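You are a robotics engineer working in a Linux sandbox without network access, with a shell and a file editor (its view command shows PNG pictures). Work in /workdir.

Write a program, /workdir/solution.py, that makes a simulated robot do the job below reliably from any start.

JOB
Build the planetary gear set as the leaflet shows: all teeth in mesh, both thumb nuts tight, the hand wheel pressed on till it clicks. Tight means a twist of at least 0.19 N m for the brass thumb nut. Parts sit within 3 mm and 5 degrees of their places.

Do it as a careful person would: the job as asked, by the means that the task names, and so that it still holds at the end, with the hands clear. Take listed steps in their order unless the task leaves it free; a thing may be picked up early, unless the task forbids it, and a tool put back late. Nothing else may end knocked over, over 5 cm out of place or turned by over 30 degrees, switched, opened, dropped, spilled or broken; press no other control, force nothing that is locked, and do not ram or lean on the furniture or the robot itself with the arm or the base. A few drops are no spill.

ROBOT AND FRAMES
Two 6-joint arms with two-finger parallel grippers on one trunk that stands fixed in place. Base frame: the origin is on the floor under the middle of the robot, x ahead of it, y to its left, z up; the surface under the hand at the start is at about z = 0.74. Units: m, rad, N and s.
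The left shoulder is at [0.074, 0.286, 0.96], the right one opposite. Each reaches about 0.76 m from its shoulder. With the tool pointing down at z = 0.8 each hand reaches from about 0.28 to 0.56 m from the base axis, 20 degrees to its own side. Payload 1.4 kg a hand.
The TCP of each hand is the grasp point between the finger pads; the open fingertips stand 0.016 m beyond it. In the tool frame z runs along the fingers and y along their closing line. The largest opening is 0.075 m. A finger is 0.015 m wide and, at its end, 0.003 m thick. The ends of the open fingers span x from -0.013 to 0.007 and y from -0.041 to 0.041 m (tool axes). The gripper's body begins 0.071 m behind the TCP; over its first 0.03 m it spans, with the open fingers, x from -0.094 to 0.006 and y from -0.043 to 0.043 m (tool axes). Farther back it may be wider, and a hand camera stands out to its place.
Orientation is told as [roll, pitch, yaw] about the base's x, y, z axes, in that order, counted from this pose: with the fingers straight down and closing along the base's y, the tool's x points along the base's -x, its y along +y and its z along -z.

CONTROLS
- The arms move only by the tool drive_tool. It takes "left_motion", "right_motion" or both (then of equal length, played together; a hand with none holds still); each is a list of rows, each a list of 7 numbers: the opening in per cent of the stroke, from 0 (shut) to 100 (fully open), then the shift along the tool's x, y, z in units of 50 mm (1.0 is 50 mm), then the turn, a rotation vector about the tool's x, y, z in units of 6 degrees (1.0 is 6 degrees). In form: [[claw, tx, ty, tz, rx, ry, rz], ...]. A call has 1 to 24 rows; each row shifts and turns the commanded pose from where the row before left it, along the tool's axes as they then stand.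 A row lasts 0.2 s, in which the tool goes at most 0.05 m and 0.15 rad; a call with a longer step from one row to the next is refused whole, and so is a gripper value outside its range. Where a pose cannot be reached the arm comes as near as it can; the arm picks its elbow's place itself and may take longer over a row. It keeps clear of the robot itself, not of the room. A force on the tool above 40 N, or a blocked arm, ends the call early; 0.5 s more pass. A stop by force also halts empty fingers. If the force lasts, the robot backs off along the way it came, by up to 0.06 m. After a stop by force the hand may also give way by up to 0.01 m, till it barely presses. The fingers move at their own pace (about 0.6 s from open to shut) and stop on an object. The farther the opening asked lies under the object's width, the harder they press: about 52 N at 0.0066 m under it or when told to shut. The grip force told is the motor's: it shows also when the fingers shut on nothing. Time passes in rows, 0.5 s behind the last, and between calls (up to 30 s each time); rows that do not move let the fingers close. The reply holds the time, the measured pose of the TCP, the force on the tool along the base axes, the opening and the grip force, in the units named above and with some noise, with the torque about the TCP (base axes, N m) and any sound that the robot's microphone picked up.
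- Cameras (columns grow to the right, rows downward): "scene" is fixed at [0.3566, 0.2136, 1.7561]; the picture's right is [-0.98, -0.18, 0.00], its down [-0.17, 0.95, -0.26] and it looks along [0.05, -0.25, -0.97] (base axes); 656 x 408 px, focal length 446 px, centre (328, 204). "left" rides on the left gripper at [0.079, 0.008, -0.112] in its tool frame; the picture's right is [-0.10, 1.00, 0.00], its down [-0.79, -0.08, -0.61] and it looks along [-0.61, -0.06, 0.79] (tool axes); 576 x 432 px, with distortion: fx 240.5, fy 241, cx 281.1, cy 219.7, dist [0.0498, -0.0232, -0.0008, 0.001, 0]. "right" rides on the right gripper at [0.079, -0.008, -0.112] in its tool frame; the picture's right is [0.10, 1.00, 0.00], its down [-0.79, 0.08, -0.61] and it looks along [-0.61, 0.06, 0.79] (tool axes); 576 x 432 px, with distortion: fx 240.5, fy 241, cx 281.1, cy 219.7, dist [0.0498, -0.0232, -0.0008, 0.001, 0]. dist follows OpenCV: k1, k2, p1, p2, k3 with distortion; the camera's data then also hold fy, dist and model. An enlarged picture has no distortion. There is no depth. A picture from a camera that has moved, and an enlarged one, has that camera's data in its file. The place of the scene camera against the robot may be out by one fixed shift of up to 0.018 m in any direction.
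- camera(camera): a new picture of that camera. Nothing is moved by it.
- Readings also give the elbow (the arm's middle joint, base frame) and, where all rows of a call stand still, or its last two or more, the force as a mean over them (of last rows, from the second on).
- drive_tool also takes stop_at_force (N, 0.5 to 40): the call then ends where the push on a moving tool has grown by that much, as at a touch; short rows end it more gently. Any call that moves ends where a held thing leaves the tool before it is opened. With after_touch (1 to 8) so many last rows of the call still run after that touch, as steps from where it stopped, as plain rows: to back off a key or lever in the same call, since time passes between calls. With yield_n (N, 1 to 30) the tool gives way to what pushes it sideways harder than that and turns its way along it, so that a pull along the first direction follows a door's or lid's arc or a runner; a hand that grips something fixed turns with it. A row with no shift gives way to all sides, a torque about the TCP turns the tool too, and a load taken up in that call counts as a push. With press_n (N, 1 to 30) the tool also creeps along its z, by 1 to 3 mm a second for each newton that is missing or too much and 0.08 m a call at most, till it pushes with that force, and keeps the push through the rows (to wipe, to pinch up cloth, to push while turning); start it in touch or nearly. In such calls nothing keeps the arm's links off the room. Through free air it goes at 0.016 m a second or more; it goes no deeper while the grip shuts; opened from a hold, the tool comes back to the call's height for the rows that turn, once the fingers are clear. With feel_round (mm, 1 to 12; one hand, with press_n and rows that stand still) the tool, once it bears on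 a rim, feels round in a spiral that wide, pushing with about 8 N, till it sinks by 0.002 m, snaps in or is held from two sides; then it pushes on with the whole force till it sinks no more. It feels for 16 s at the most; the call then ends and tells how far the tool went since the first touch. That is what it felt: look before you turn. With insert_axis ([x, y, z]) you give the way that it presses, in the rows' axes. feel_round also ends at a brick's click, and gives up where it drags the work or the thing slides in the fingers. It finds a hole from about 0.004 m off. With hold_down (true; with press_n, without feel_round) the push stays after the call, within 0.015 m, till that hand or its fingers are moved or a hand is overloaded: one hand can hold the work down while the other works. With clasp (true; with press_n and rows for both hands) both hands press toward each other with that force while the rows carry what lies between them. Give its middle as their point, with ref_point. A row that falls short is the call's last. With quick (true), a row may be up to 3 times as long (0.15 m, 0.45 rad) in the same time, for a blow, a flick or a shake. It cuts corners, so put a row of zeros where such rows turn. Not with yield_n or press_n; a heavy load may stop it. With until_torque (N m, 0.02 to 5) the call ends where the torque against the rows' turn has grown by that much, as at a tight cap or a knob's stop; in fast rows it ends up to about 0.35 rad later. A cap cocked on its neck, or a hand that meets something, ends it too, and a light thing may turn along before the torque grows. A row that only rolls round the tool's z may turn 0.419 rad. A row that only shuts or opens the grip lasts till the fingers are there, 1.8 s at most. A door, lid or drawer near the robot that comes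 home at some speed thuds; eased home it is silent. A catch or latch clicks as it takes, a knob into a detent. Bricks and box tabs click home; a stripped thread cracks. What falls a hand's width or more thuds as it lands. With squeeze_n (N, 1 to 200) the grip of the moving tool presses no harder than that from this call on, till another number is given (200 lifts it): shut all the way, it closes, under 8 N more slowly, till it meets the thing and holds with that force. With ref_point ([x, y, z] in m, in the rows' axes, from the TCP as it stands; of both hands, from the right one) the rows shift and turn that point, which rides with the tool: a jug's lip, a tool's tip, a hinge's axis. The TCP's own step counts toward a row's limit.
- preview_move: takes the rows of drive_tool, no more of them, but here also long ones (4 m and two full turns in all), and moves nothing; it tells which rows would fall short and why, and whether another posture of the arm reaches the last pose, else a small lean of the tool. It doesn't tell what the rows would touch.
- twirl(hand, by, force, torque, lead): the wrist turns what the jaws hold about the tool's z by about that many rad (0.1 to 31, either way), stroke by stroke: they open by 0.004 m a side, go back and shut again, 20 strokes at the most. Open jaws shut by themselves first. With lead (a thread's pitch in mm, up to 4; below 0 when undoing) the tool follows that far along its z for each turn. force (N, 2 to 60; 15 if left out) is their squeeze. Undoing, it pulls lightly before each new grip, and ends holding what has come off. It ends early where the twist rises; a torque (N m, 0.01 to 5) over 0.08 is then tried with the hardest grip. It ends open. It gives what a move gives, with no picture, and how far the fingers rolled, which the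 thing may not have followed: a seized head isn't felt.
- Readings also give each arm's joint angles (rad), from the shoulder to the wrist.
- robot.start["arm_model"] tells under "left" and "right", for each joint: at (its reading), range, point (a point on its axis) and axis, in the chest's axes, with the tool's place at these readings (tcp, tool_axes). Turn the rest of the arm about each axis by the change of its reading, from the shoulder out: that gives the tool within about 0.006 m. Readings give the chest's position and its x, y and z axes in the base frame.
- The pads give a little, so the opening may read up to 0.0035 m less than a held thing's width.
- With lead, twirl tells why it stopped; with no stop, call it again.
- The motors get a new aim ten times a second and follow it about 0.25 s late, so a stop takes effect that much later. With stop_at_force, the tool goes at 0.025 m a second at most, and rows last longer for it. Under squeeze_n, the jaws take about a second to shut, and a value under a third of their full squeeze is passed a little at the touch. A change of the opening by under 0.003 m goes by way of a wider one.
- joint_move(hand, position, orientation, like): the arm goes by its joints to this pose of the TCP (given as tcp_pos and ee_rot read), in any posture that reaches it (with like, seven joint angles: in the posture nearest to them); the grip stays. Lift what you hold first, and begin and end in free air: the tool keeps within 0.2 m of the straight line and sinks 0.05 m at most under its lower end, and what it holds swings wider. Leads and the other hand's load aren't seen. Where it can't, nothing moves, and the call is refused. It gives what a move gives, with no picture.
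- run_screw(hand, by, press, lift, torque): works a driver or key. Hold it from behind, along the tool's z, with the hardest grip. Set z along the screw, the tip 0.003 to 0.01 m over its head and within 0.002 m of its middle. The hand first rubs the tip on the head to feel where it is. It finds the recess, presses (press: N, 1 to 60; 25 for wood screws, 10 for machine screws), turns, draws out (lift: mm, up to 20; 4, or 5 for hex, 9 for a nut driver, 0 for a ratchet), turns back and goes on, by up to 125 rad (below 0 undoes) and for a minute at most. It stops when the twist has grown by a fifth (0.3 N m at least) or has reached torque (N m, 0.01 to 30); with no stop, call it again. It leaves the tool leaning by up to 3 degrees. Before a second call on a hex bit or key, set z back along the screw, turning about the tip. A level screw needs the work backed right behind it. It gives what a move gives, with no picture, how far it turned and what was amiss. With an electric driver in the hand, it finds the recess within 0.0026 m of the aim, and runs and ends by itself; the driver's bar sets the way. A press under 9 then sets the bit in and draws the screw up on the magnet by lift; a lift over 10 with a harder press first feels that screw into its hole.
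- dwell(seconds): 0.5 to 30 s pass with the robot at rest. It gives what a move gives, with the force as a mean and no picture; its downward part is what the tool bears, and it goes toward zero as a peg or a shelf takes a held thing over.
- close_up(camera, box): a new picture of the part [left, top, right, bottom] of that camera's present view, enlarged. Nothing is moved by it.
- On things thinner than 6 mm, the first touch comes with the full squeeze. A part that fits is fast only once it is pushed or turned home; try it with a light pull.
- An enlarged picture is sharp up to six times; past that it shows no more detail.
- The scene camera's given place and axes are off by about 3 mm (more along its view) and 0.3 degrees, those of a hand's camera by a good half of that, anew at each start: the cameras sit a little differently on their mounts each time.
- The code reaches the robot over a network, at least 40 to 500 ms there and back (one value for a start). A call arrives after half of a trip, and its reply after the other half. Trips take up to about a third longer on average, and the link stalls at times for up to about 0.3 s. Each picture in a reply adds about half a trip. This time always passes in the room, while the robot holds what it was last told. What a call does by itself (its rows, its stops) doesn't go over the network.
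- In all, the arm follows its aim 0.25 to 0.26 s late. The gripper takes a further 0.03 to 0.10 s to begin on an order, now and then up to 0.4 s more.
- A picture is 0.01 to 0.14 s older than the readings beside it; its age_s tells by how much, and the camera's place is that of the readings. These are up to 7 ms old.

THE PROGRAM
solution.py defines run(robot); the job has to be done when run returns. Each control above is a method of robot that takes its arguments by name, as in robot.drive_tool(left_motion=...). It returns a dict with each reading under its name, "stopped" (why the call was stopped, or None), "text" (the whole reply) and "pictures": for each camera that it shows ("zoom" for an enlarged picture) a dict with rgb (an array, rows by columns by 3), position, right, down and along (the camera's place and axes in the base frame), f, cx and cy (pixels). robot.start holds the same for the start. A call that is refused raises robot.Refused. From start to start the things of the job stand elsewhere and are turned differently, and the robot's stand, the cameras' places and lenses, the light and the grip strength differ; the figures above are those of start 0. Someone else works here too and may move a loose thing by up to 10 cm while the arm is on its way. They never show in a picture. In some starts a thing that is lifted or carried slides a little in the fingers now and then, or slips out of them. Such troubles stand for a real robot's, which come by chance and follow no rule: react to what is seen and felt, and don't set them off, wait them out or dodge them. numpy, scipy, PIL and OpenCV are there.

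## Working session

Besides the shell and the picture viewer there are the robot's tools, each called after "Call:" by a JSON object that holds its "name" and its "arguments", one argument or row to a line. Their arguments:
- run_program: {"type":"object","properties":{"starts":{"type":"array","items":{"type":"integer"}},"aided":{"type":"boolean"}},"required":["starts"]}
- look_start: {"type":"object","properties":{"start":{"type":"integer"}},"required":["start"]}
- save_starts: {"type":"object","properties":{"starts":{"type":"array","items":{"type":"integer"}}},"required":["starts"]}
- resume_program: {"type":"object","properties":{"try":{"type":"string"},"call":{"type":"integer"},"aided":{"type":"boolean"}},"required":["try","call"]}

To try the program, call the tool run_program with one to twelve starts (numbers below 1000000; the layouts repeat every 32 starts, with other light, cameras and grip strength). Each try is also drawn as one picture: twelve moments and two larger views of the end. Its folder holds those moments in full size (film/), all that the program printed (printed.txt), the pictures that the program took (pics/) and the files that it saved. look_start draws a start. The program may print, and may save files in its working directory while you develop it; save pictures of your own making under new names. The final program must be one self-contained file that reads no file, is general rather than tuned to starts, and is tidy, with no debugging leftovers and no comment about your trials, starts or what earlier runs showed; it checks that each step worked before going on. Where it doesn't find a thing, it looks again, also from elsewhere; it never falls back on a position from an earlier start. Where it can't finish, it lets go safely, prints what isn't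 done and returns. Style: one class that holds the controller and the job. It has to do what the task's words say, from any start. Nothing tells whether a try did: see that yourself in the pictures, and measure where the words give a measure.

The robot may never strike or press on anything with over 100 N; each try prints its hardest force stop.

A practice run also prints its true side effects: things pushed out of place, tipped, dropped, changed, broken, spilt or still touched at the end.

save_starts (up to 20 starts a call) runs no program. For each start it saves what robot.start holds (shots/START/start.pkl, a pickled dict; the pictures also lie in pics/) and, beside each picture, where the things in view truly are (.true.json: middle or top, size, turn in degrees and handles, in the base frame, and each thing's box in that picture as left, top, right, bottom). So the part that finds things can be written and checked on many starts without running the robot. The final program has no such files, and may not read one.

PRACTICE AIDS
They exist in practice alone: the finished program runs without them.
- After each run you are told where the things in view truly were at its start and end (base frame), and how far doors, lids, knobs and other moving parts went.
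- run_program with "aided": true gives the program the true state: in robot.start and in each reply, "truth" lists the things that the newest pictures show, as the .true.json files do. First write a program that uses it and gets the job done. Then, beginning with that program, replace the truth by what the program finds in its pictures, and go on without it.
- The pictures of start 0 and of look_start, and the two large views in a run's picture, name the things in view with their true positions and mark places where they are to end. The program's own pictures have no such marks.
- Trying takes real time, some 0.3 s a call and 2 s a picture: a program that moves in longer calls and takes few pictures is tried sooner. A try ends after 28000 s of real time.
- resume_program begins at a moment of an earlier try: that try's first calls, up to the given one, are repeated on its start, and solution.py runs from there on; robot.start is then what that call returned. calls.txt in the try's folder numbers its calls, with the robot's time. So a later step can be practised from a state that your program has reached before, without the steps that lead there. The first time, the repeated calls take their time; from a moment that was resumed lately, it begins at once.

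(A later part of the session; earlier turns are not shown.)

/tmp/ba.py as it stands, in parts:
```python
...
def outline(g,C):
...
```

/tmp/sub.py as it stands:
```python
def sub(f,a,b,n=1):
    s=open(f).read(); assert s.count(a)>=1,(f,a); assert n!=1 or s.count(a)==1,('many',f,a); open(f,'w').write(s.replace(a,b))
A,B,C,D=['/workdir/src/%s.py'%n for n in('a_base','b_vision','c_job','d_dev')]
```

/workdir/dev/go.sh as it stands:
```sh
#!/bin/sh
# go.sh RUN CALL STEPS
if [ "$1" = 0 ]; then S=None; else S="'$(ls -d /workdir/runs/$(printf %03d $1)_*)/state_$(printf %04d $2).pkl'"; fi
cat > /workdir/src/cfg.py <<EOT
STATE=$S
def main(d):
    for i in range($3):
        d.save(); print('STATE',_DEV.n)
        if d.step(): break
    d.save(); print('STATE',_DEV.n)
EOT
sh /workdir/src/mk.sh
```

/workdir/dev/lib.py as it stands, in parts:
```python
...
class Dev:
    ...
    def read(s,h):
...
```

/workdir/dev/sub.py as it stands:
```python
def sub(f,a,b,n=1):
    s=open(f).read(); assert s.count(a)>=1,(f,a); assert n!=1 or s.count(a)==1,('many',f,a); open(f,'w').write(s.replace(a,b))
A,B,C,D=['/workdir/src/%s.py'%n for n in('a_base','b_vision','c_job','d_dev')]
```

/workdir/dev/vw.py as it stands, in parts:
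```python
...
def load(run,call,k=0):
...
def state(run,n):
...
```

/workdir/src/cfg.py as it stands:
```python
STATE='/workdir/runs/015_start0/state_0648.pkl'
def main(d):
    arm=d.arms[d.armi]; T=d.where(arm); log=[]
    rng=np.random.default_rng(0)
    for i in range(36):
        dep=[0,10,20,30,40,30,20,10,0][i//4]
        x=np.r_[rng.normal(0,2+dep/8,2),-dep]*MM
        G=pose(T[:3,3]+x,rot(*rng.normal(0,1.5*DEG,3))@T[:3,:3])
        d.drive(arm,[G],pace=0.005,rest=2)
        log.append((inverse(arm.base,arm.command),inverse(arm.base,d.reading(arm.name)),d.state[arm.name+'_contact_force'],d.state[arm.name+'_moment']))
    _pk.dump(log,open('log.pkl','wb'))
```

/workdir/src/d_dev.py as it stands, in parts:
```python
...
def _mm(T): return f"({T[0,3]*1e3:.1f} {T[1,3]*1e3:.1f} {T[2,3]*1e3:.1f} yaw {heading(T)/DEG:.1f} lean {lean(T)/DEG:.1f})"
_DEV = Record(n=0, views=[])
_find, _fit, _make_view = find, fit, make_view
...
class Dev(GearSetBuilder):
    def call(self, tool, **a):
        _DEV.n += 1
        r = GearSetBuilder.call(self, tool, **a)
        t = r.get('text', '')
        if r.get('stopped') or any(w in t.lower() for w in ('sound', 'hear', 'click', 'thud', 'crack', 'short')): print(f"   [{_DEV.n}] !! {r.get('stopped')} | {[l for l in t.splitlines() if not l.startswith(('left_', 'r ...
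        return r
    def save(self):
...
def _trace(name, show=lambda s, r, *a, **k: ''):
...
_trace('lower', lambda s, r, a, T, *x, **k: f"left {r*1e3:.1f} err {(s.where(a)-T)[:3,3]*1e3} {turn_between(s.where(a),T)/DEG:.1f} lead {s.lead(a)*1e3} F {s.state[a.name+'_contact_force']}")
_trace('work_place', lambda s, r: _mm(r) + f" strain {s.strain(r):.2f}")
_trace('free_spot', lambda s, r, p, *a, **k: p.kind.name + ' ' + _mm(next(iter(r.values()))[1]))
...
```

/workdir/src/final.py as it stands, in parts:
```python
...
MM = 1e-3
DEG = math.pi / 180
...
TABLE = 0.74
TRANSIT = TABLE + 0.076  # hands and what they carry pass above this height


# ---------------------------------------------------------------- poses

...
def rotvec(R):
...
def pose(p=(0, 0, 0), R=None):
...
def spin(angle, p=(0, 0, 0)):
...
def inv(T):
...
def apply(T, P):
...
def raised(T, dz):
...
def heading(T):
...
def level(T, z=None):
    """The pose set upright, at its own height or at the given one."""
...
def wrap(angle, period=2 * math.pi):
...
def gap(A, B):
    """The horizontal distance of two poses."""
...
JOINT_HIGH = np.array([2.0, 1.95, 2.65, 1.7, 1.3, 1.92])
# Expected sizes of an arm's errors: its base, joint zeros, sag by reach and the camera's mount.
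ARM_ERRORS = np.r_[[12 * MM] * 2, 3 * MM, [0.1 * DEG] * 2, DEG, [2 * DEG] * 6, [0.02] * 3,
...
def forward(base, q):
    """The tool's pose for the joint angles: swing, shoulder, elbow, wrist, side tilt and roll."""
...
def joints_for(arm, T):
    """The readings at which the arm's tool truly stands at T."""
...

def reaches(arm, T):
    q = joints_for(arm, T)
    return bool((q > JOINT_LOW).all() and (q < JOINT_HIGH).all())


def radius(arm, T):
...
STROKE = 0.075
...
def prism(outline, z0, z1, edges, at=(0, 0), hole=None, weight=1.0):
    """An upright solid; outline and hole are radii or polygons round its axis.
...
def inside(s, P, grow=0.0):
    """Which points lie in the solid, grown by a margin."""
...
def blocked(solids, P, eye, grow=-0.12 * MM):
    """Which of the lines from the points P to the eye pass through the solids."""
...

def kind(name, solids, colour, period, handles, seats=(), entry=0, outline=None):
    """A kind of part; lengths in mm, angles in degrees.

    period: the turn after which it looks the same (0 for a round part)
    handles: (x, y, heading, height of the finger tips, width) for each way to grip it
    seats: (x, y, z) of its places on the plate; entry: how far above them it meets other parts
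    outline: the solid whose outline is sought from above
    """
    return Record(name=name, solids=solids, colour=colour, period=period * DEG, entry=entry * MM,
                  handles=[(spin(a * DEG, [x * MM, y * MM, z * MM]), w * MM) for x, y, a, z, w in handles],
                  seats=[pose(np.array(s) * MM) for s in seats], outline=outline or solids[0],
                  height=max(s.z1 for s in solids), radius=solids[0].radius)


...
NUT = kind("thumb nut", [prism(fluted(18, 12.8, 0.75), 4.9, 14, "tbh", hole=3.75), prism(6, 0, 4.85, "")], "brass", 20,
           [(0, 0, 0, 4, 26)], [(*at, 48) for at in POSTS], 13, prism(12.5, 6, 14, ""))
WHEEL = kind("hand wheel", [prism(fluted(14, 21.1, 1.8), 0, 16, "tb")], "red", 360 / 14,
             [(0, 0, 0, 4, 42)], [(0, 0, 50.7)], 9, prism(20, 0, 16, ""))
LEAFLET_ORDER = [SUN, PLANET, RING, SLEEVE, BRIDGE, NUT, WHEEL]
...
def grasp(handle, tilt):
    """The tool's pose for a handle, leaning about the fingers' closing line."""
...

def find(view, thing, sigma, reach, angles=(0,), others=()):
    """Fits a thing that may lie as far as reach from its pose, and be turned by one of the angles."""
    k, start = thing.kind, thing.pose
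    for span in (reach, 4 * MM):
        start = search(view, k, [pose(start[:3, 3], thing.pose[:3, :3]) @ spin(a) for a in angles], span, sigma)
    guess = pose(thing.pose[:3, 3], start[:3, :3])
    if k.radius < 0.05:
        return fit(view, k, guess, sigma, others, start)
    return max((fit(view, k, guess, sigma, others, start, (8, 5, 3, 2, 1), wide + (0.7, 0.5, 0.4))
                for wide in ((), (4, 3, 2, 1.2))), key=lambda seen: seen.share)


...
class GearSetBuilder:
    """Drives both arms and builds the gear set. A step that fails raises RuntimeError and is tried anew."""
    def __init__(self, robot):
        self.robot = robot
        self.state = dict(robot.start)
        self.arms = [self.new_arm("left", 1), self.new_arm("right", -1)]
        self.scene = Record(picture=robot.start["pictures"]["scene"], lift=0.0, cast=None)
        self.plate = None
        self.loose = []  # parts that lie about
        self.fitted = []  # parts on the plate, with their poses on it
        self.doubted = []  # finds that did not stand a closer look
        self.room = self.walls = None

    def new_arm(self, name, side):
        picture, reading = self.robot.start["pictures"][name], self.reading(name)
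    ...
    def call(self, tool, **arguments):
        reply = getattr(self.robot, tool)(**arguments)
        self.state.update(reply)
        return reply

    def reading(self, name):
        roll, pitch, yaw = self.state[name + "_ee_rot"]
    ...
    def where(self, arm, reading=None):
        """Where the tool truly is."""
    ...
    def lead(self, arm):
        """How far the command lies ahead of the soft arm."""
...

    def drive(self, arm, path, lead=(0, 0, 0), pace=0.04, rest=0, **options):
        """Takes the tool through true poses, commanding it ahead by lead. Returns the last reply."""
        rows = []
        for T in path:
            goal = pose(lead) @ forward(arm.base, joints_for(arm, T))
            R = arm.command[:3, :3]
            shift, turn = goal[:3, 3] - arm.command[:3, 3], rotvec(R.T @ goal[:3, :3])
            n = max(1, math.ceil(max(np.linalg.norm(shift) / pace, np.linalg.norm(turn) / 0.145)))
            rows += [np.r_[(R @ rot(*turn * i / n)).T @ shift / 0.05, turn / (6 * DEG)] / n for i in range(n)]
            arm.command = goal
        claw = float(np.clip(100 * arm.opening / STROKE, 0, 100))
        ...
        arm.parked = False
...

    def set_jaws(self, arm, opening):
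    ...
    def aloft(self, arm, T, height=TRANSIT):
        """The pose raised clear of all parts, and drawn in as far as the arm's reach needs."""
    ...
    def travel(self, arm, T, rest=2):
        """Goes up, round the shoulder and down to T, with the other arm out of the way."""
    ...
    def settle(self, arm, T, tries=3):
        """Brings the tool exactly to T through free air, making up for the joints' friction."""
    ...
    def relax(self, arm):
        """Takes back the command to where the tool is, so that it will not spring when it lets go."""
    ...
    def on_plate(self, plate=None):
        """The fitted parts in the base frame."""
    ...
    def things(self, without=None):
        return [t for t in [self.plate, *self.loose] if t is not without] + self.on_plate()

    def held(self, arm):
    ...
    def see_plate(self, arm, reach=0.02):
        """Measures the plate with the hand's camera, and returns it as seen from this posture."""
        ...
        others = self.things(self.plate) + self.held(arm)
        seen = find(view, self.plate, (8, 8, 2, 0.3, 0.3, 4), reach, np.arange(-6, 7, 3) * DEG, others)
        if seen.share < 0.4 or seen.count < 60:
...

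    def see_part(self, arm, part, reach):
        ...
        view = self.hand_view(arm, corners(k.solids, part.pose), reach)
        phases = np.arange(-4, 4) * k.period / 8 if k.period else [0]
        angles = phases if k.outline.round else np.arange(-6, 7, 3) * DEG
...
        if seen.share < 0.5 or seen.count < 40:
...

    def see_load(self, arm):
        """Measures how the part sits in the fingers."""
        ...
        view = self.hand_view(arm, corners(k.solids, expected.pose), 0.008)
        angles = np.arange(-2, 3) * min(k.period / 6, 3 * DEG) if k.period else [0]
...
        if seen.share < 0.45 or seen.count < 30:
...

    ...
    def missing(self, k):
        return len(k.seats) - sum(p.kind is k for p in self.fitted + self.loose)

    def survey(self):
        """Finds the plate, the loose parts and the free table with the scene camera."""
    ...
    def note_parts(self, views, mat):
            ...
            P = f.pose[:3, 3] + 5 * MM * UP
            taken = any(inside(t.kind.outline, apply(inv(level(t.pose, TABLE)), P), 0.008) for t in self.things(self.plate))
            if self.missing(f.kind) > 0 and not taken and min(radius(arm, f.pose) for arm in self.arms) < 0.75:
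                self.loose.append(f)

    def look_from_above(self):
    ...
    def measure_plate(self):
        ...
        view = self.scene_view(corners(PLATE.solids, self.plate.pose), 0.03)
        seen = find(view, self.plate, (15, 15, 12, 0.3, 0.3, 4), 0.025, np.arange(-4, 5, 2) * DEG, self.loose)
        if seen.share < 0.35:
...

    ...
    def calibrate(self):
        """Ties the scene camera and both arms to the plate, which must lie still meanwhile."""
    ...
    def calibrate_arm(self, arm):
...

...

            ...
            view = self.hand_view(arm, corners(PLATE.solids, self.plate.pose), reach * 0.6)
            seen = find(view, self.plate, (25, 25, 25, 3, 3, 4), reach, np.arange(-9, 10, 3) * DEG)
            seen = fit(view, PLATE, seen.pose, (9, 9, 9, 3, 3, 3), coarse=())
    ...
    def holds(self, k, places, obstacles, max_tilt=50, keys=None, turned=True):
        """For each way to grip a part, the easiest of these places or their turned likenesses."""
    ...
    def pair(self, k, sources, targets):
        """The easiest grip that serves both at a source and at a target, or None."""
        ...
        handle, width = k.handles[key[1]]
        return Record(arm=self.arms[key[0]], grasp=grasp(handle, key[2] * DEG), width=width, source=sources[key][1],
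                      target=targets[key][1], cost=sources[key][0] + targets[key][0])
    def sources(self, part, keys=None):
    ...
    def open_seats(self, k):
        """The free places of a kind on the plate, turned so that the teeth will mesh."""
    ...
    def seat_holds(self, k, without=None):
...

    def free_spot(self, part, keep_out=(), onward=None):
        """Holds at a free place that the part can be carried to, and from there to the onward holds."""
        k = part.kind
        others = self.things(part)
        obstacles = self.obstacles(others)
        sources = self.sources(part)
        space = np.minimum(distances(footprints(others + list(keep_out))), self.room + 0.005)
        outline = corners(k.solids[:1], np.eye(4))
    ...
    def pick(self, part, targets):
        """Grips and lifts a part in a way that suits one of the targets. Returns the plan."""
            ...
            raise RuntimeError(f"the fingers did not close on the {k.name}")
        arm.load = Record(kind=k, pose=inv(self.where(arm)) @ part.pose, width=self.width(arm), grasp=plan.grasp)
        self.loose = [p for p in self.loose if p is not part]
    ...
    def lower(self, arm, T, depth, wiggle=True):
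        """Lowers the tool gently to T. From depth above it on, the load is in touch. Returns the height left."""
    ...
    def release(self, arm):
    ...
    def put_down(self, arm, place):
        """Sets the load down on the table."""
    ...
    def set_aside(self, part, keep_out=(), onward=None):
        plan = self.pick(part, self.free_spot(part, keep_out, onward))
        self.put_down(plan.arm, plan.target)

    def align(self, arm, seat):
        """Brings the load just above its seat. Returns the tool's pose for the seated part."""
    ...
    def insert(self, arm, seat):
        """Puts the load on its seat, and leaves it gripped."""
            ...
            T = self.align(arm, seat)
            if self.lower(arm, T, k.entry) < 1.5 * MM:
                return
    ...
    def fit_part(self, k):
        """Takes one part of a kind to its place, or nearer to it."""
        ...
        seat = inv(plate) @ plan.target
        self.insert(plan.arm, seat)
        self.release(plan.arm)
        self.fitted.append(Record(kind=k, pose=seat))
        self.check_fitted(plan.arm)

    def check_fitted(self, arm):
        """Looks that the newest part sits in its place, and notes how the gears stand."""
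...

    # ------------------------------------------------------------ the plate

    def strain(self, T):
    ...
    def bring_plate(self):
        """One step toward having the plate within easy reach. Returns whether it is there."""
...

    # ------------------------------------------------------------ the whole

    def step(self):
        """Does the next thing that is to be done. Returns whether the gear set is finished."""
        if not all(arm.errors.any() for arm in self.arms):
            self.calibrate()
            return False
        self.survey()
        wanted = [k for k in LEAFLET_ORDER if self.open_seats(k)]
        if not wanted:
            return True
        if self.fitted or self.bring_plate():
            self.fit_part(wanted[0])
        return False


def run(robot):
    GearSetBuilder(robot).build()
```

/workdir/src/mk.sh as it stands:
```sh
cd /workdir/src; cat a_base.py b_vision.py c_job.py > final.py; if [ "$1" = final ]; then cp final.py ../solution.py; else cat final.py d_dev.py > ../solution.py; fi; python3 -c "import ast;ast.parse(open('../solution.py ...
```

```bash
cd /workdir; python3 - <<'EOF'
import sys; sys.path.insert(0,'dev')
from sub import *
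sub(A,'''# Expected sizes''','''STIFFNESS = np.array([80, 80, 80, 10, 10, 10])  # of the joints, N m/rad
# Expected sizes''')
sub(A,'''def reaches(arm, T):''','''def command_for(arm, T, push):
    """The command under which the tool stands at T and bears down with a force, and not sideways."""
    q = joints_for(arm, T)
    if push:
        levers = np.array([forward(arm.base, q - e)[2, 3] - forward(arm.base, q)[2, 3] for e in np.eye(6) * 1e-4]) / 1e-4
        q = q + push * levers / STIFFNESS
    return forward(arm.base, q)


def reaches(arm, T):''')
sub(A,"def kind(name, solids, colour, period, handles, seats=(), entry=0, outline=None):","def kind(name, solids, colour, period, handles, seats=(), entry=0, outline=None, proud=0):")
sub(A,'''    outline: the solid whose outline is sought from above
''','''    outline: the solid whose outline is sought from above
    proud: how far above its place it rests till it is screwed or pressed home
''')
sub(A,"period=period * DEG, entry=entry * MM,","period=period * DEG, entry=entry * MM, proud=proud * MM,")
sub(A,'13, prism(12.5, 6, 14, ""))','13, prism(12.5, 6, 14, ""), 6)')
sub(A,'9, prism(20, 0, 16, ""))','9, prism(20, 0, 16, ""), 3)')
sub(A,'''TRANSIT = TABLE + 0.076  # hands and what they carry pass above this height
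''','''TRANSIT = TABLE + 0.076  # hands and what they carry pass above this height
PITCH = 1 * MM  # of the posts' thread
TIGHT = 0.3  # N m as read: the 0.19 that is asked, the wrist's friction and a margin
''')
sub(C,'''pace=0.04, rest=0, **options):
        """Takes the tool through true poses, commanding it ahead by lead. Returns the last reply."""''','''pace=0.04, rest=0, push=0, **options):
        """Takes the tool through true poses, commanded ahead by lead or bearing down with push."""''')
sub(C,"forward(arm.base, joints_for(arm, T))\n","command_for(arm, T, push)\n")
sub(C,'''        return [t for t in [self.plate, *self.loose] if t is not without] + self.on_plate()''','''        return [t for t in [self.plate, *self.loose, *self.on_plate()]
                if not (without and t.kind is without.kind and gap(t.pose, without.pose) < 0.012)]''')
sub(C,'''        phases = np.arange(-4, 4) * k.period / 8 if k.period else [0]
        angles = phases if k.outline.round else np.arange(-6, 7, 3) * DEG
        seen = find(view, part, (15, 15, 1, 0.4, 0.4, 5), reach, angles, self.things(part))''','''        seen = find(view, part, (15, 15, 1, 0.4, 0.4, 5), reach, self.things(part))''')
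sub(C,'''        angles = np.arange(-2, 3) * min(k.period / 6, 3 * DEG) if k.period else [0]
        seen = find(view, expected, (2, 2, 0.5, 1.5, 1.5, 4), 0.008, angles)''','''        seen = find(view, expected, (2, 2, 0.5, 1.5, 1.5, 4), 0.008)''')
sub(C,"reach, np.arange(-6, 7, 3) * DEG, others)","reach, others)")
sub(C,"0.025, np.arange(-4, 5, 2) * DEG, self.loose)","0.025, self.loose)")
sub(C,"reach, np.arange(-9, 10, 3) * DEG)","reach)")
sub(B,'''def find(view, thing, sigma, reach, angles=(0,), others=()):
    """Fits a thing that may lie as far as reach from its pose, and be turned by one of the angles."""
    k, start = thing.kind, thing.pose
''','''def find(view, thing, sigma, reach, others=()):
    """Fits a thing that may lie as far as reach from its pose, and be turned a little."""
    k, start = thing.kind, thing.pose
    angles = np.arange(-4, 4) * min(k.period / 8, 3.75 * DEG) if k.period else [0]
''')
sub(D,"def find(view, thing, sigma, reach, angles=(0,), others=()):\n    r = _find(view, thing, sigma, reach, angles, others)","def find(view, thing, sigma, reach, others=()):\n    r = _find(view, thing, sigma, reach, others); angles = None")
sub(C,'''        return len(k.seats) - sum(p.kind is k for p in self.fitted + self.loose)''','''        loads = [arm.load for arm in self.arms if arm.load]
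        return len(k.seats) - sum(p.kind is k for p in self.fitted + self.loose + loads)''')
sub(C,'''            if self.lower(arm, T, k.entry) < 1.5 * MM:''','''            if self.lower(arm, raised(T, k.proud), k.entry - k.proud) < 1.5 * MM:''')
sub(C,'''        self.fitted.append(Record(kind=k, pose=seat))''','''        self.fitted.append(Record(kind=k, pose=raised(seat, k.proud), seat=seat, home=not k.proud))''')
sub(C,'''    # ------------------------------------------------------------ the plate
''','''    # ------------------------------------------------------------ fastening

    def arc(self, arm, nut):
        """The tool's poses for one clockwise stroke round a nut."""
        circle = [self.plate.pose @ nut.pose @ spin(a) @ grasp(NUT.handles[0][0], 0) for a in np.arange(46) * math.tau / 46]
        return sorted((T for T in circle if reaches(arm, T)), key=lambda T: -joints_for(arm, T)[5])[:24]

    def torque(self, arm):
        """The clockwise twist that the hand keeps up."""
        return np.mean([self.call("dwell", seconds=0.5)[arm.name + "_moment"][2] for _ in range(3)])

    def stroke(self, arm, nut, steps):
        """Turns the gripped nut clockwise, slowly once it draws up. Returns whether it is tight."""
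        axis, start = pose((self.plate.pose @ nut.pose)[:3, 3]), self.where(arm)

        def turned(angle):
            return axis @ spin(-angle, [0, 0, -PITCH * angle / math.tau]) @ inv(axis) @ start

        end, tight = steps * 0.135, False
        reply = self.drive(arm, [turned(a) for a in np.linspace(0, end, steps + 1)], push=3, until_torque=0.1)
        angle = wrap(heading(start) - heading(self.where(arm)) - end / 2) + end / 2
        if reply["stopped"] or reply[arm.name + "_moment"][2] > 0.1:
            while angle < end and not tight:
                twist_read = self.state[arm.name + "_moment"][2]
                angle = min(end, angle + (0.12 if twist_read < TIGHT / 2 else 0.05))
                reply = self.drive(arm, [turned(angle)], push=3 + 15 * max(twist_read, 0))
                tight = reply[arm.name + "_moment"][2] > TIGHT - 0.03 and self.torque(arm) > TIGHT
                print("    creep", round(angle, 2), reply[arm.name + "_moment"], reply[arm.name + "_contact_force"])
        nut.pose[2, 3] = max(nut.seat[2, 3], nut.pose[2, 3] - PITCH * angle / math.tau)
        return tight

    def tighten(self, nut):
        """Runs a nut down its post, stroke by stroke, till it is tight."""
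        arm = min(self.arms, key=lambda arm: radius(arm, self.plate.pose @ nut.pose))
        width = NUT.handles[0][1]
        arm.opening = width + 0.01
        self.travel(arm, self.aloft(arm, self.arc(arm, nut)[0]))
        self.see_plate(arm)
        self.drive(arm, [raised(self.arc(arm, nut)[0], 0.012)], pace=0.01, rest=1)
        for _ in range(18):
            self.see_plate(arm)
            arc = self.arc(arm, nut)
            self.settle(arm, arc[0])
            self.set_jaws(arm, 0)
            if abs(self.width(arm) - width) > 4 * MM:
                raise RuntimeError("the fingers did not close on the thumb nut")
            tight = self.stroke(arm, nut, len(arc) - 1)
            self.relax(arm)
            self.set_jaws(arm, width + 0.01)
            if tight:
                nut.home, nut.pose = True, nut.seat
                self.drive(arm, [self.aloft(arm, self.where(arm))], pace=0.012, rest=2)
                self.check_fitted(arm)
                return
            self.drive(arm, arc[::-1], rest=1)
        raise RuntimeError("the thumb nut does not tighten")

    # ------------------------------------------------------------ the plate
''')
sub(C,'''        wanted = [k for k in LEAFLET_ORDER if self.open_seats(k)]
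''','''        for part in self.fitted:
            if not part.home:
                self.tighten(part)
                return False
        wanted = [k for k in LEAFLET_ORDER[:-1] if self.open_seats(k)]
''')
sub(D,"_trace('work_place'","""_trace('stroke', lambda s, r, a, n, k: f"{r} z {(s.where(a)-s.plate.pose@n.seat)[2,3]*1e3:.1f} est {(n.pose-n.seat)[2,3]*1e3:.1f} M {s.state[a.name+'_moment']} F {s.state[a.name+'_contact_force']}")
_trace('work_place'""")
EOF
sh dev/go.sh 0 0 40
```

```text
(no output)
```

Call:
{"name": "run_program", "arguments": {
  "starts": [0]
}}

```text
start 0: the program crashed; ended at 198 s after 112 calls; force stops 0; side effects: none; picture: runs/017_start0/film.png
truly, at the start (base frame, m): gear plate middle [0.478, -0.077, 0.77], turned 70.0 degrees; sun gear middle [0.441, 0.101, 0.764], turned 158.0 degrees; planet gear middle [0.426, -0.295, 0.752], turned -76.0 degrees; planet gear middle [0.641, -0.191, 0.752], turned -30.0 degrees; planet gear middle [0.346, -0.325, 0.752], turned -142.0 degrees; planet gear middle [0.668, -0.292, 0.752], turned -38.0 degrees; ring gear middle [0.582, 0.19, 0.751], turned 152.0 degrees; spacer sleeve middle [0.445, 0.32, 0.754], turned 40.0 degrees; spacer sleeve middle [0.382, 0.163, 0.754], turned 104.0 degrees; gear bridge middle [0.32, -0.161, 0.744], turned -83.0 degrees; brass thumb nut middle [0.573, -0.335, 0.747], turned -37.0 degrees; brass thumb nut middle [0.627, -0.117, 0.747], turned -166.0 degrees; hand wheel middle [0.527, -0.269, 0.748], turned -8.0 degrees
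truly, at the end (base frame, m): gear plate middle [0.401, -0.041, 0.77], turned 71.0 degrees; sun gear middle [0.496, 0.101, 0.764], turned 172.0 degrees; planet gear middle [0.426, -0.295, 0.752], turned -76.0 degrees; planet gear middle [0.641, -0.191, 0.752], turned -30.0 degrees; planet gear middle [0.346, -0.325, 0.752], turned -142.0 degrees; planet gear middle [0.668, -0.292, 0.752], turned -38.0 degrees; ring gear middle [0.582, 0.19, 0.751], turned 152.0 degrees; spacer sleeve middle [0.445, 0.32, 0.754], turned 40.0 degrees; spacer sleeve middle [0.382, 0.163, 0.754], turned 104.0 degrees; gear bridge middle [0.397, -0.199, 0.744], turned 157.0 degrees; brass thumb nut middle [0.573, -0.335, 0.747], turned -37.0 degrees; brass thumb nut middle [0.627, -0.117, 0.747], turned -166.0 degrees; hand wheel middle [0.527, -0.269, 0.748], turned -8.0 degrees
2  0.3] r [ 0.4 -0.9 -0. ] at (321.2 -163.4 757.2 yaw 97.0 lean 1.0)
[68-78] pick bridge right tilt 0 cost 0.5 w 32.7 cpu 0.8
   [80] bridge 0.97/221 d [-1.5 -0.1  1.4] r [0.4 1.1 0. ] at (398.0 -198.9 818.6 yaw -22.0 lean 1.0)
[81-83] lower left 2.4 err [0.7 0.6 2.4] 0.5 lead [-0.9 -1.9 -8.4] F [-0.4, 0.2, 5.3] cpu 0.0
STATE 86
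[86-90] survey (481.2 -77.4 740.0 yaw 70.5 lean 0.0) ha(532,-273|1.00) pl(646,-192|0.99) pl(349,-329|0.99) th(579,-338|0.99) pl(674,-294|0.99) pl(430,-298|0.99) th(633,-118|0.98) ri(585,191|0.98) su(443,102|0.97) br(400,-202|0.84) sp(447,323|0.81) sp(383,163|0.75) cpu 1.3
[90-90] work_place (400.0 -40.0 740.0 yaw 70.5 lean 0.0) strain 0.05 cpu 0.1
   [93] plate 0.82/617 d [ 1.6 -0.1  0.4] r [ 0.1 -0.1 -0.1] at (482.8 -77.5 740.4 yaw 70.4 lean 0.1)
   [95] plate 0.85/546 d [ 0.1 -0.3 -0. ] r [ 0.2 -0.2 -0.1] at (482.9 -77.8 740.0 yaw 70.3 lean 0.3)
[95-97] settle err [-0.1  0.2 -0.5] 0.5 lead [ 0.5 -3.6 -3. ] cpu 0.0
   [104] plate 0.83/589 d [ 0.3 -0.6  0.7] r [ 0.2 -0.2  1.3] at (404.6 -41.0 740.7 yaw 71.6 lean 0.3)
[90-104] drag_plate [-81.2  37.4   0. ] (404.6 -41.0 740.0 yaw 71.6 lean 0.0) cpu 3.2
STATE 104
[104-109] survey (404.6 -41.0 740.0 yaw 71.6 lean 0.0) ha(532,-273|0.99) pl(646,-192|0.99) th(579,-338|0.99) th(633,-118|0.99) pl(674,-294|0.99) pl(349,-329|0.99) pl(430,-298|0.98) ri(585,191|0.98) su(443,102|0.96) br(400,-202|0.84) sp(447,323|0.81) sp(383,163|0.74) cpu 1.2
[109-109] work_place (400.0 -40.0 740.0 yaw 71.6 lean 0.0) strain 0.05 cpu 0.1
   [112] sun gear 0.20/70 d [43.7  6.1 -0.1] r [ 0.  -0.   8.4] at (486.9 107.9 739.9 yaw 8.4 lean 0.0)
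Traceback (most recent call last):
  File "solution.py", line 1453, in run
    cfg['main'](d)
    ~~~~~~~~~~~^^^
  File "<string>", line 5, in main
  File "solution.py", line 1382, in step
    self.fit_part(wanted[0])
    ~~~~~~~~~~~~~^^^^^^^^^^^
  File "solution.py", line 1210, in fit_part
    plan = self.pick(parts[min(plans)[1]], targets)
  File "solution.py", line 1437, in g
    r = f(self, *a, **k)
  File "solution.py", line 1113, in pick
    self.see_part(arm, part, 0.025)
    ~~~~~~~~~~~~~^^^^^^^^^^^^^^^^^^
  File "solution.py", line 841, in see_part
    raise RuntimeError(f"the {k.name} is not where it was")
RuntimeError: the sun gear is not where it was
```

```bash
cd /workdir; cat > dev/log.sh <<'EOF'
#!/bin/sh
# log.sh RUN : condensed log
grep -v -E "^   \[[0-9]+\] .* (0\.[789]|1\.0)[0-9]/|survey|settle|^STATE|check .* (0\.[789]|1\.0|0\.0 0)" $(ls -d /workdir/runs/$(printf %03d $1)_*)/printed.txt | sed 's/ cpu .*//' | cut -c1-${2:-170}
EOF
sh dev/log.sh 17
```

```text
[7-34] calibrate_arm left base [ 7.1  5.3 -1.4] [ 0.3 -0.3 -0.1] q [ 0.6 -0.7  0.4 -0.2 -1.9 -0.5] sag [1.5 0.7 4.3] cam [-0.3 -0.9  0.7] [ 0.3 -0.1 -0. ]
[34-62] calibrate_arm right base [-1.2 -4.4 -0.7] [-0.  -0.2 -0.1] q [ 0.  -1.   0.4 -2.9  1.  -2.3] sag [1.9 0.2 3.8] cam [-0.2 -0.6 -1.3] [-0.1 -0.1 -0. ]
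[68-68] work_place (400.0 -40.0 740.0 yaw 70.5 lean 0.0) strain 0.05
[68-68] free_spot bridge (400.0 -200.0 740.0 yaw -22.5 lean 0.0)
[68-78] pick bridge right tilt 0 cost 0.5 w 32.7
[81-83] lower left 2.4 err [0.7 0.6 2.4] 0.5 lead [-0.9 -1.9 -8.4] F [-0.4, 0.2, 5.3]
[90-90] work_place (400.0 -40.0 740.0 yaw 70.5 lean 0.0) strain 0.05
[90-104] drag_plate [-81.2  37.4   0. ] (404.6 -41.0 740.0 yaw 71.6 lean 0.0)
[109-109] work_place (400.0 -40.0 740.0 yaw 71.6 lean 0.0) strain 0.05
   [112] sun gear 0.20/70 d [43.7  6.1 -0.1] r [ 0.  -0.   8.4] at (486.9 107.9 739.9 yaw 8.4 lean 0.0)
Traceback (most recent call last):
  File "solution.py", line 1453, in run
    cfg['main'](d)
    ~~~~~~~~~~~^^^
  File "<string>", line 5, in main
  File "solution.py", line 1382, in step
    self.fit_part(wanted[0])
    ~~~~~~~~~~~~~^^^^^^^^^^^
  File "solution.py", line 1210, in fit_part
    plan = self.pick(parts[min(plans)[1]], targets)
  File "solution.py", line 1437, in g
    r = f(self, *a, **k)
  File "solution.py", line 1113, in pick
    self.see_part(arm, part, 0.025)
    ~~~~~~~~~~~~~^^^^^^^^^^^^^^^^^^
  File "solution.py", line 841, in see_part
    raise RuntimeError(f"the {k.name} is not where it was")
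RuntimeError: the sun gear is not where it was
```

```bash
cd /workdir; python3 - <<'EOF'
import sys; sys.path.insert(0,'dev')
from sub import *
sub(D,'''        r = GearSetBuilder.call(self, tool, **a)
''','''        t0, c0 = _time.time(), self.state.get('clock', 0)
        r = GearSetBuilder.call(self, tool, **a)
        e = _DEV.times.setdefault(tool, [0, 0, 0]); e[0] += 1; e[1] += _time.time() - t0; e[2] += self.state.get('clock', 0) - c0
''')
sub(D,"_DEV = Record(n=0, views=[])","_DEV = Record(n=0, views=[], times={})")
sub(D,"    cfg['main'](d)","    t0 = _time.time()\n    try: cfg['main'](d)\n    finally: print('TIMES', {k: np.round(v).tolist() for k, v in _DEV.times.items()}, 'cpu', round(_time.process_time()), 'wall', round(_time.time() - t0), _time.strftime('%H:%M:%S', _time.gmtime(t0)))")
EOF
cat > src/cfg.py <<'EOF'
STATE='/workdir/runs/015_start0/state_0648.pkl'
def main(d):
    arm=d.arms[d.armi]
    d.release(arm); d.fitted.append(Record(kind=NUT,pose=d.seat))
    k=WHEEL
    while True:
        d.survey()
        targets=d.seat_holds(k)
        part,=[p for p in d.loose if p.kind is k]
        if d.pair(k,d.sources(part,targets),targets): break
        d.set_aside(part,onward=targets)
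    plate=d.plate.pose
    plan=d.pick(part,targets)
    seat=inv(plate)@plan.target
    arm=plan.arm
    T=d.align(arm,seat)
    d.T=T; d.seat=seat; d.armi=[a is arm for a in d.arms].index(True)
    d.save(); print('STATE',_DEV.n)
    lead=d.lead(arm)
    def rep(h): print(h,(d.where(arm)-T)[:3,3]*1e3,rotvec(T[:3,:3].T@d.where(arm)[:3,:3])/DEG,d.state[arm.name+'_contact_force'],d.state[arm.name+'_moment'])
    for h in (9,6,3,0,-3):
        d.drive(arm,[raised(T,h*MM)],lead,pace=0.002,rest=1); rep(h)
    for push in (5,8,11,14,18,22,26,30,34):
        h=(d.where(arm)-T)[2,3]
        r=d.drive(arm,[raised(T,h)],push=push,pace=0.003,rest=1); rep(f'push {push}')
    d.drive(arm,[d.where(arm)],pace=0.006); rep('relaxed')
    d.see_load(arm)
    d.drive(arm,[d.where(arm)],push=-2,pace=0.006); rep('pulled')
    d.release(arm)
EOF
sh src/mk.sh
```

```text
(no output)
```

Call:
{"name": "resume_program", "arguments": {
  "try": "015_start0",
  "call": 648
}}

```text
start 0: the program ran to its end; ended at 1009 s after 47 calls; force stops 0; side effects: none; picture: runs/018_start0/film.png
truly, at the start (base frame, m): gear plate middle [0.478, -0.077, 0.77], turned 70.0 degrees; sun gear middle [0.441, 0.101, 0.764], turned 158.0 degrees; planet gear middle [0.426, -0.295, 0.752], turned -76.0 degrees; planet gear middle [0.641, -0.191, 0.752], turned -30.0 degrees; planet gear middle [0.346, -0.325, 0.752], turned -142.0 degrees; planet gear middle [0.668, -0.292, 0.752], turned -38.0 degrees; ring gear middle [0.582, 0.19, 0.751], turned 152.0 degrees; spacer sleeve middle [0.445, 0.32, 0.754], turned 40.0 degrees; spacer sleeve middle [0.382, 0.163, 0.754], turned 104.0 degrees; gear bridge middle [0.32, -0.161, 0.744], turned -83.0 degrees; brass thumb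 nut middle [0.573, -0.335, 0.747], turned -37.0 degrees; brass thumb nut middle [0.627, -0.117, 0.747], turned -166.0 degrees; hand wheel middle [0.527, -0.269, 0.748], turned -8.0 degrees
truly, at the end (base frame, m): gear plate middle [0.398, -0.042, 0.77], turned 89.0 degrees; sun gear middle [0.399, -0.042, 0.776], turned 56.0 degrees; planet gear middle [0.423, -0.068, 0.764], turned -44.0 degrees; planet gear middle [0.424, -0.017, 0.764], turned 76.0 degrees; planet gear middle [0.373, -0.017, 0.764], turned -103.0 degrees; planet gear middle [0.373, -0.067, 0.764], turned 17.0 degrees; ring gear middle [0.399, -0.043, 0.763], turned 160.0 degrees; spacer sleeve middle [0.4, 0.043, 0.766], turned -21.0 degrees; spacer sleeve middle [0.397, -0.128, 0.766], turned 72.0 degrees; gear bridge middle [0.398, -0.042, 0.784], turned -91.0 degrees; brass thumb nut middle [0.397, -0.128, 0.795], turned 105.0 degrees; brass thumb nut middle [0.627, -0.117, 0.747], turned -166.0 degrees; hand wheel middle [0.399, -0.042, 0.798], turned 112.0 degrees; gear set leaflet middle [0.842, -0.138, 0.873], turned -95.0 degrees
) cpu 0.8
   [657] hand wheel 1.00/159 d [-0.4  3.2 -0.4] r [-0.2  0.  -5. ] at (532.0 -269.5 739.6 yaw -5.0 lean 0.2)
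   [660] hand wheel 0.99/154 d [ 0.1  1.1 -0.5] r [-0.  -0.1  0.2] at (532.1 -268.4 739.2 yaw -82.0 lean 0.1)
[660-663] settle err [-0.3  0.4 -0.4] 0.3 lead [-1.7  0.8 -1.7] cpu 0.0
   [666] hand wheel 0.98/114 d [-1.7  0.6 -0. ] r [0.1 0.1 0. ] at (529.7 -267.9 754.9 yaw -81.9 lean 0.5)
[655-666] pick hand wheel right tilt 0 cost 0.4 w 40.2 cpu 0.5
   [668] hand wheel 0.97/113 d [-0.2  0.6  0.1] r [-0.  -0.1 -0.1] at (402.8 -41.5 813.3 yaw 40.0 lean 0.4)
   [669] plate 0.95/148 d [-1.6 -1.1  0. ] r [ 0.   0.  -2.4] at (401.4 -42.2 740.0 yaw 89.3 lean 0.0)
[670-673] settle err [-0.3 -0.6  0.1] 0.3 lead [ 1.1 -0.  -0.8] cpu 0.0
   [674] hand wheel 0.96/110 d [-0.3  0.6  0.1] r [0.1 0.1 0. ] at (400.9 -42.2 802.9 yaw 38.0 lean 0.2)
   [675] plate 0.95/155 d [ 0.4 -0.9 -0.1] r [-0.   0.  -0.2] at (401.8 -43.1 739.9 yaw 89.1 lean 0.0)
STATE 675
9 [ 1.8  1.2 10.8] [ 0.2 -0.5 -0.2] [-0.5, 0.7, 0.5] [0.04, 0.03, -0.01]
6 [1.5 0.9 8.3] [ 0.2 -0.5 -0.2] [-0.1, 0.8, 0.4] [0.0, -0.01, 0.0]
3 [1.6 0.8 7.5] [ 0.2 -0.5 -0.2] [-0.3, 0.2, 0.1] [0.01, 0.0, 0.01]
0 [1.1 0.4 6.5] [ 0.2 -0.3 -0.3] [-0.6, -0.3, 1.5] [-0.03, 0.01, -0.02]
-3 [1.6 0.5 4. ] [ 0.3 -0.6 -0.3] [-0.1, -0.7, 0.7] [0.03, 0.04, 0.01]
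   [681] !! None | ["right joints allow a turn about the tool's z of: [2.094, -2.094]", 'heard: snap']
push 5 [ 0.5  0.  -1.7] [ 0.2 -0.1 -0.3] [-0.7, -0.3, 3.0] [-0.02, 0.0, 0.02]
push 8 [ 0.1  0.3 -2.1] [ 0.1 -0.1 -0.3] [2.3, 1.1, 9.3] [-0.03, 0.1, 0.03]
push 11 [ 0.1  0.5 -2.3] [ 0.  -0.1 -0.3] [-0.1, -0.7, 11.0] [0.01, 0.11, 0.01]
push 14 [ 0.3  0.3 -2.6] [-0.1  0.1 -0.2] [0.6, -0.1, 14.2] [0.04, 0.04, -0.01]
push 18 [-0.1  0.4 -2.9] [-0.1 -0.1 -0.2] [-0.2, 0.0, 19.2] [-0.01, 0.14, 0.0]
push 22 [-0.1  0.1 -3.3] [-0.2 -0.1 -0.2] [0.0, 0.1, 23.0] [0.0, 0.09, -0.02]
push 26 [-0.3  0.6 -3.9] [-0.2  0.1 -0.2] [0.1, -0.2, 26.7] [0.04, 0.01, 0.0]
push 30 [-1.3 -0.5 -5.1] [-0.2  0.5 -0.2] [-1.3, -1.2, 30.4] [0.09, -0.04, -0.01]
push 34 [-3.  -1.3 -9.4] [-0.2  0.9 -0.2] [-2.2, -1.9, 32.7] [0.04, 0.04, 0.01]
relaxed [-0.6  1.1 -1.8] [-0.2 -0.2 -0.4] [-2.5, -2.3, 1.4] [0.01, 0.01, 0.0]
   [691] hand wheel 0.93/107 d [-0.2  0.   0.2] r [-0.1  0.2  0. ] at (401.1 -41.8 789.0 yaw 38.1 lean 0.1)
pulled [-0.6  0.9  0.6] [ 0.1 -0.1 -0.4] [-1.3, -1.4, 0.2] [-0.02, 0.0, -0.03]
TIMES {'drive_tool': [36.0, 145.0, 62.0], 'close_up': [11.0, 12.0, 0.0]} cpu 4 wall 160 13:41:04
```

```bash
cd /workdir; cut -c1-200 runs/018_start0/printed.txt | head -24
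```

```text
[651-655] survey (403.0 -41.0 740.0 yaw 91.7 lean 0.0) th(402,-148|1.00) ha(532,-273|0.99) cpu 0.8
   [657] hand wheel 1.00/159 d [-0.4  3.2 -0.4] r [-0.2  0.  -5. ] at (532.0 -269.5 739.6 yaw -5.0 lean 0.2)
   [660] hand wheel 0.99/154 d [ 0.1  1.1 -0.5] r [-0.  -0.1  0.2] at (532.1 -268.4 739.2 yaw -82.0 lean 0.1)
[660-663] settle err [-0.3  0.4 -0.4] 0.3 lead [-1.7  0.8 -1.7] cpu 0.0
   [666] hand wheel 0.98/114 d [-1.7  0.6 -0. ] r [0.1 0.1 0. ] at (529.7 -267.9 754.9 yaw -81.9 lean 0.5)
[655-666] pick hand wheel right tilt 0 cost 0.4 w 40.2 cpu 0.5
   [668] hand wheel 0.97/113 d [-0.2  0.6  0.1] r [-0.  -0.1 -0.1] at (402.8 -41.5 813.3 yaw 40.0 lean 0.4)
   [669] plate 0.95/148 d [-1.6 -1.1  0. ] r [ 0.   0.  -2.4] at (401.4 -42.2 740.0 yaw 89.3 lean 0.0)
[670-673] settle err [-0.3 -0.6  0.1] 0.3 lead [ 1.1 -0.  -0.8] cpu 0.0
   [674] hand wheel 0.96/110 d [-0.3  0.6  0.1] r [0.1 0.1 0. ] at (400.9 -42.2 802.9 yaw 38.0 lean 0.2)
   [675] plate 0.95/155 d [ 0.4 -0.9 -0.1] r [-0.   0.  -0.2] at (401.8 -43.1 739.9 yaw 89.1 lean 0.0)
STATE 675
9 [ 1.8  1.2 10.8] [ 0.2 -0.5 -0.2] [-0.5, 0.7, 0.5] [0.04, 0.03, -0.01]
6 [1.5 0.9 8.3] [ 0.2 -0.5 -0.2] [-0.1, 0.8, 0.4] [0.0, -0.01, 0.0]
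3 [1.6 0.8 7.5] [ 0.2 -0.5 -0.2] [-0.3, 0.2, 0.1] [0.01, 0.0, 0.01]
0 [1.1 0.4 6.5] [ 0.2 -0.3 -0.3] [-0.6, -0.3, 1.5] [-0.03, 0.01, -0.02]
-3 [1.6 0.5 4. ] [ 0.3 -0.6 -0.3] [-0.1, -0.7, 0.7] [0.03, 0.04, 0.01]
   [681] !! None | ["right joints allow a turn about the tool's z of: [2.094, -2.094]", 'heard: snap']
push 5 [ 0.5  0.  -1.7] [ 0.2 -0.1 -0.3] [-0.7, -0.3, 3.0] [-0.02, 0.0, 0.02]
push 8 [ 0.1  0.3 -2.1] [ 0.1 -0.1 -0.3] [2.3, 1.1, 9.3] [-0.03, 0.1, 0.03]
push 11 [ 0.1  0.5 -2.3] [ 0.  -0.1 -0.3] [-0.1, -0.7, 11.0] [0.01, 0.11, 0.01]
push 14 [ 0.3  0.3 -2.6] [-0.1  0.1 -0.2] [0.6, -0.1, 14.2] [0.04, 0.04, -0.01]
push 18 [-0.1  0.4 -2.9] [-0.1 -0.1 -0.2] [-0.2, 0.0, 19.2] [-0.01, 0.14, 0.0]
push 22 [-0.1  0.1 -3.3] [-0.2 -0.1 -0.2] [0.0, 0.1, 23.0] [0.0, 0.09, -0.02]
```

```bash
cd /workdir; python3 - <<'EOF'
import sys; sys.path.insert(0,'dev')
from sub import *
s=open(C).read()
i=s.index("    # ------------------------------------------------------------ the whole")
s=s[:i]+'''    # ------------------------------------------------------------ the whole

    def step(self):
        """Does the next thing that is to be done. Returns whether the gear set is finished."""
        if not all(arm.errors.any() for arm in self.arms):
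            self.calibrate()
            return False
        self.survey()
        slack = [p for p in self.fitted if not p.home]
        wanted = [k for k in LEAFLET_ORDER if self.open_seats(k)]
        laden = [arm for arm in self.arms if arm.load]
        if laden:
            self.unload(laden[0])
        elif slack:
            self.tighten(slack[0])
        elif not wanted:
            return True
        elif self.fitted or self.bring_plate():
            self.fit_part(wanted[0])
        return False

    def recover(self):
        """Gets the hands clear of the work after a step has failed."""
        for arm in self.arms:
            if not arm.parked:
                self.relax(arm)
                if arm.load is None:
                    self.set_jaws(arm, min(STROKE, self.width(arm) + 0.01))
                self.drive(arm, [self.aloft(arm, self.where(arm))], pace=0.01)

    def attempt(self):
        try:
            return self.step()
        except (RuntimeError, self.robot.Refused) as trouble:
            print("TROUBLE:", trouble)
            self.troubles += 1
            self.recover()
            return False


def run(robot):
    GearSetBuilder(robot).build()
'''
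open(C,'w').write(s)
sub(C,"        self.room = self.walls = None\n","        self.room = self.walls = None\n        self.troubles = self.clicks = 0\n")
sub(C,'''        self.state.update(reply)
''','''        self.state.update(reply)
        heard = reply["text"].partition("heard:")[2]
        self.clicks += "snap" in heard or "click" in heard
''')
sub(C,'''            taken = any(inside(t.kind.outline, apply(inv(level(t.pose, TABLE)), P), 0.008) for t in self.things(self.plate))
''','''            taken = any(inside(t.kind.outline, apply(inv(level(t.pose, TABLE)), P), 0.008)
                        or blocked(t.kind.solids, apply(inv(t.pose), [P]), apply(inv(t.pose), views[0].pose[:3, 3]), 0.003)
                        for t in self.things(self.plate))
''')
sub(C,'''    def free_spot(self, part, keep_out=(), onward=None):
        """Holds at a free place that the part can be carried to, and from there to the onward holds."""
        k = part.kind
        others = self.things(part)
        obstacles = self.obstacles(others)
        sources = self.sources(part)
''','''    def free_spot(self, part, sources, keep_out=(), onward=None):
        """Holds at a free place that the part can be carried to, and from there to the onward holds."""
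        k = part.kind
        others = self.things(part)
        obstacles = self.obstacles(others)
''')
sub(C,"self.free_spot(part, keep_out, onward))","self.free_spot(part, self.sources(part), keep_out, onward))")
sub(C,"return Record(arm=self.arms[key[0]], grasp=","return Record(key=key, arm=self.arms[key[0]], grasp=")
sub(C,"width=self.width(arm), grasp=plan.grasp)","width=self.width(arm), key=plan.key)")
sub(C,'''    def align(self, arm, seat):''','''    def unload(self, arm):
        """Puts down what a failed step has left in the hand."""
        part, = self.held(arm)
        spots = self.free_spot(part, {arm.load.key: (0, part.pose)}, onward=self.seat_holds(part.kind))
        self.put_down(arm, spots[arm.load.key][1])

    def align(self, arm, seat):''')
sub(C,'''        self.insert(plan.arm, seat)
        self.release(plan.arm)
        self.fitted.append(Record(kind=k, pose=raised(seat, k.proud), seat=seat, home=not k.proud))
''','''        clicks = self.clicks
        self.insert(plan.arm, seat)
        if k is WHEEL:
            self.press_home(plan.arm, clicks)
        self.release(plan.arm)
        self.fitted.append(Record(kind=k, pose=raised(seat, k.proud * (k is NUT)), seat=seat, home=k is not NUT))
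''')
sub(C,'''    # ------------------------------------------------------------ the plate
''','''    def press_home(self, arm, clicks):
        """Presses the gripped hand wheel down till one more click has been heard."""
        for push in (5, 10, 15, 20, 25):
            self.drive(arm, [self.where(arm)], push=push, pace=0.004, rest=1)
            if self.clicks > clicks and push >= 10:
                return
        raise RuntimeError("the hand wheel does not click")

    # ------------------------------------------------------------ the plate
''')
sub(A,'9, prism(20, 0, 16, ""), 3)','9, prism(20, 0, 16, ""), 5)')
sub(A,"[(0, 0, 50.7)]","[(0, 0, 50.3)]")
EOF
cat > dev/go.sh <<'EOF'
#!/bin/sh
# go.sh RUN CALL STEPS [MAXTROUBLES]
if [ "$1" = 0 ]; then S=None; else S="'$(ls -d /workdir/runs/$(printf %03d $1)_*)/state_$(printf %04d $2).pkl'"; fi
cat > /workdir/src/cfg.py <<EOT
STATE=$S
def main(d):
    d.troubles=0
    for i in range($3):
        d.save(); print('STATE',_DEV.n,'t',d.state['clock'])
        if d.attempt() or d.troubles>=${4:-4}: break
    d.save(); print('STATE',_DEV.n,'t',d.state['clock'])
    print('\n'*2500+'END fitted',len(d.fitted),'troubles',d.troubles)
EOT
sh /workdir/src/mk.sh
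EOF
sed -i "s/'\\\\n'\*2500/' '*2500/" dev/go.sh; sh dev/go.sh 0 0 3; cat src/cfg.py
```

```text
STATE=None
def main(d):
    d.troubles=0
    for i in range(3):
        d.save(); print('STATE',_DEV.n,'t',d.state['clock'])
        if d.attempt() or d.troubles>=4: break
    d.save(); print('STATE',_DEV.n,'t',d.state['clock'])
    print(' '*2500+'END fitted',len(d.fitted),'troubles',d.troubles)
```

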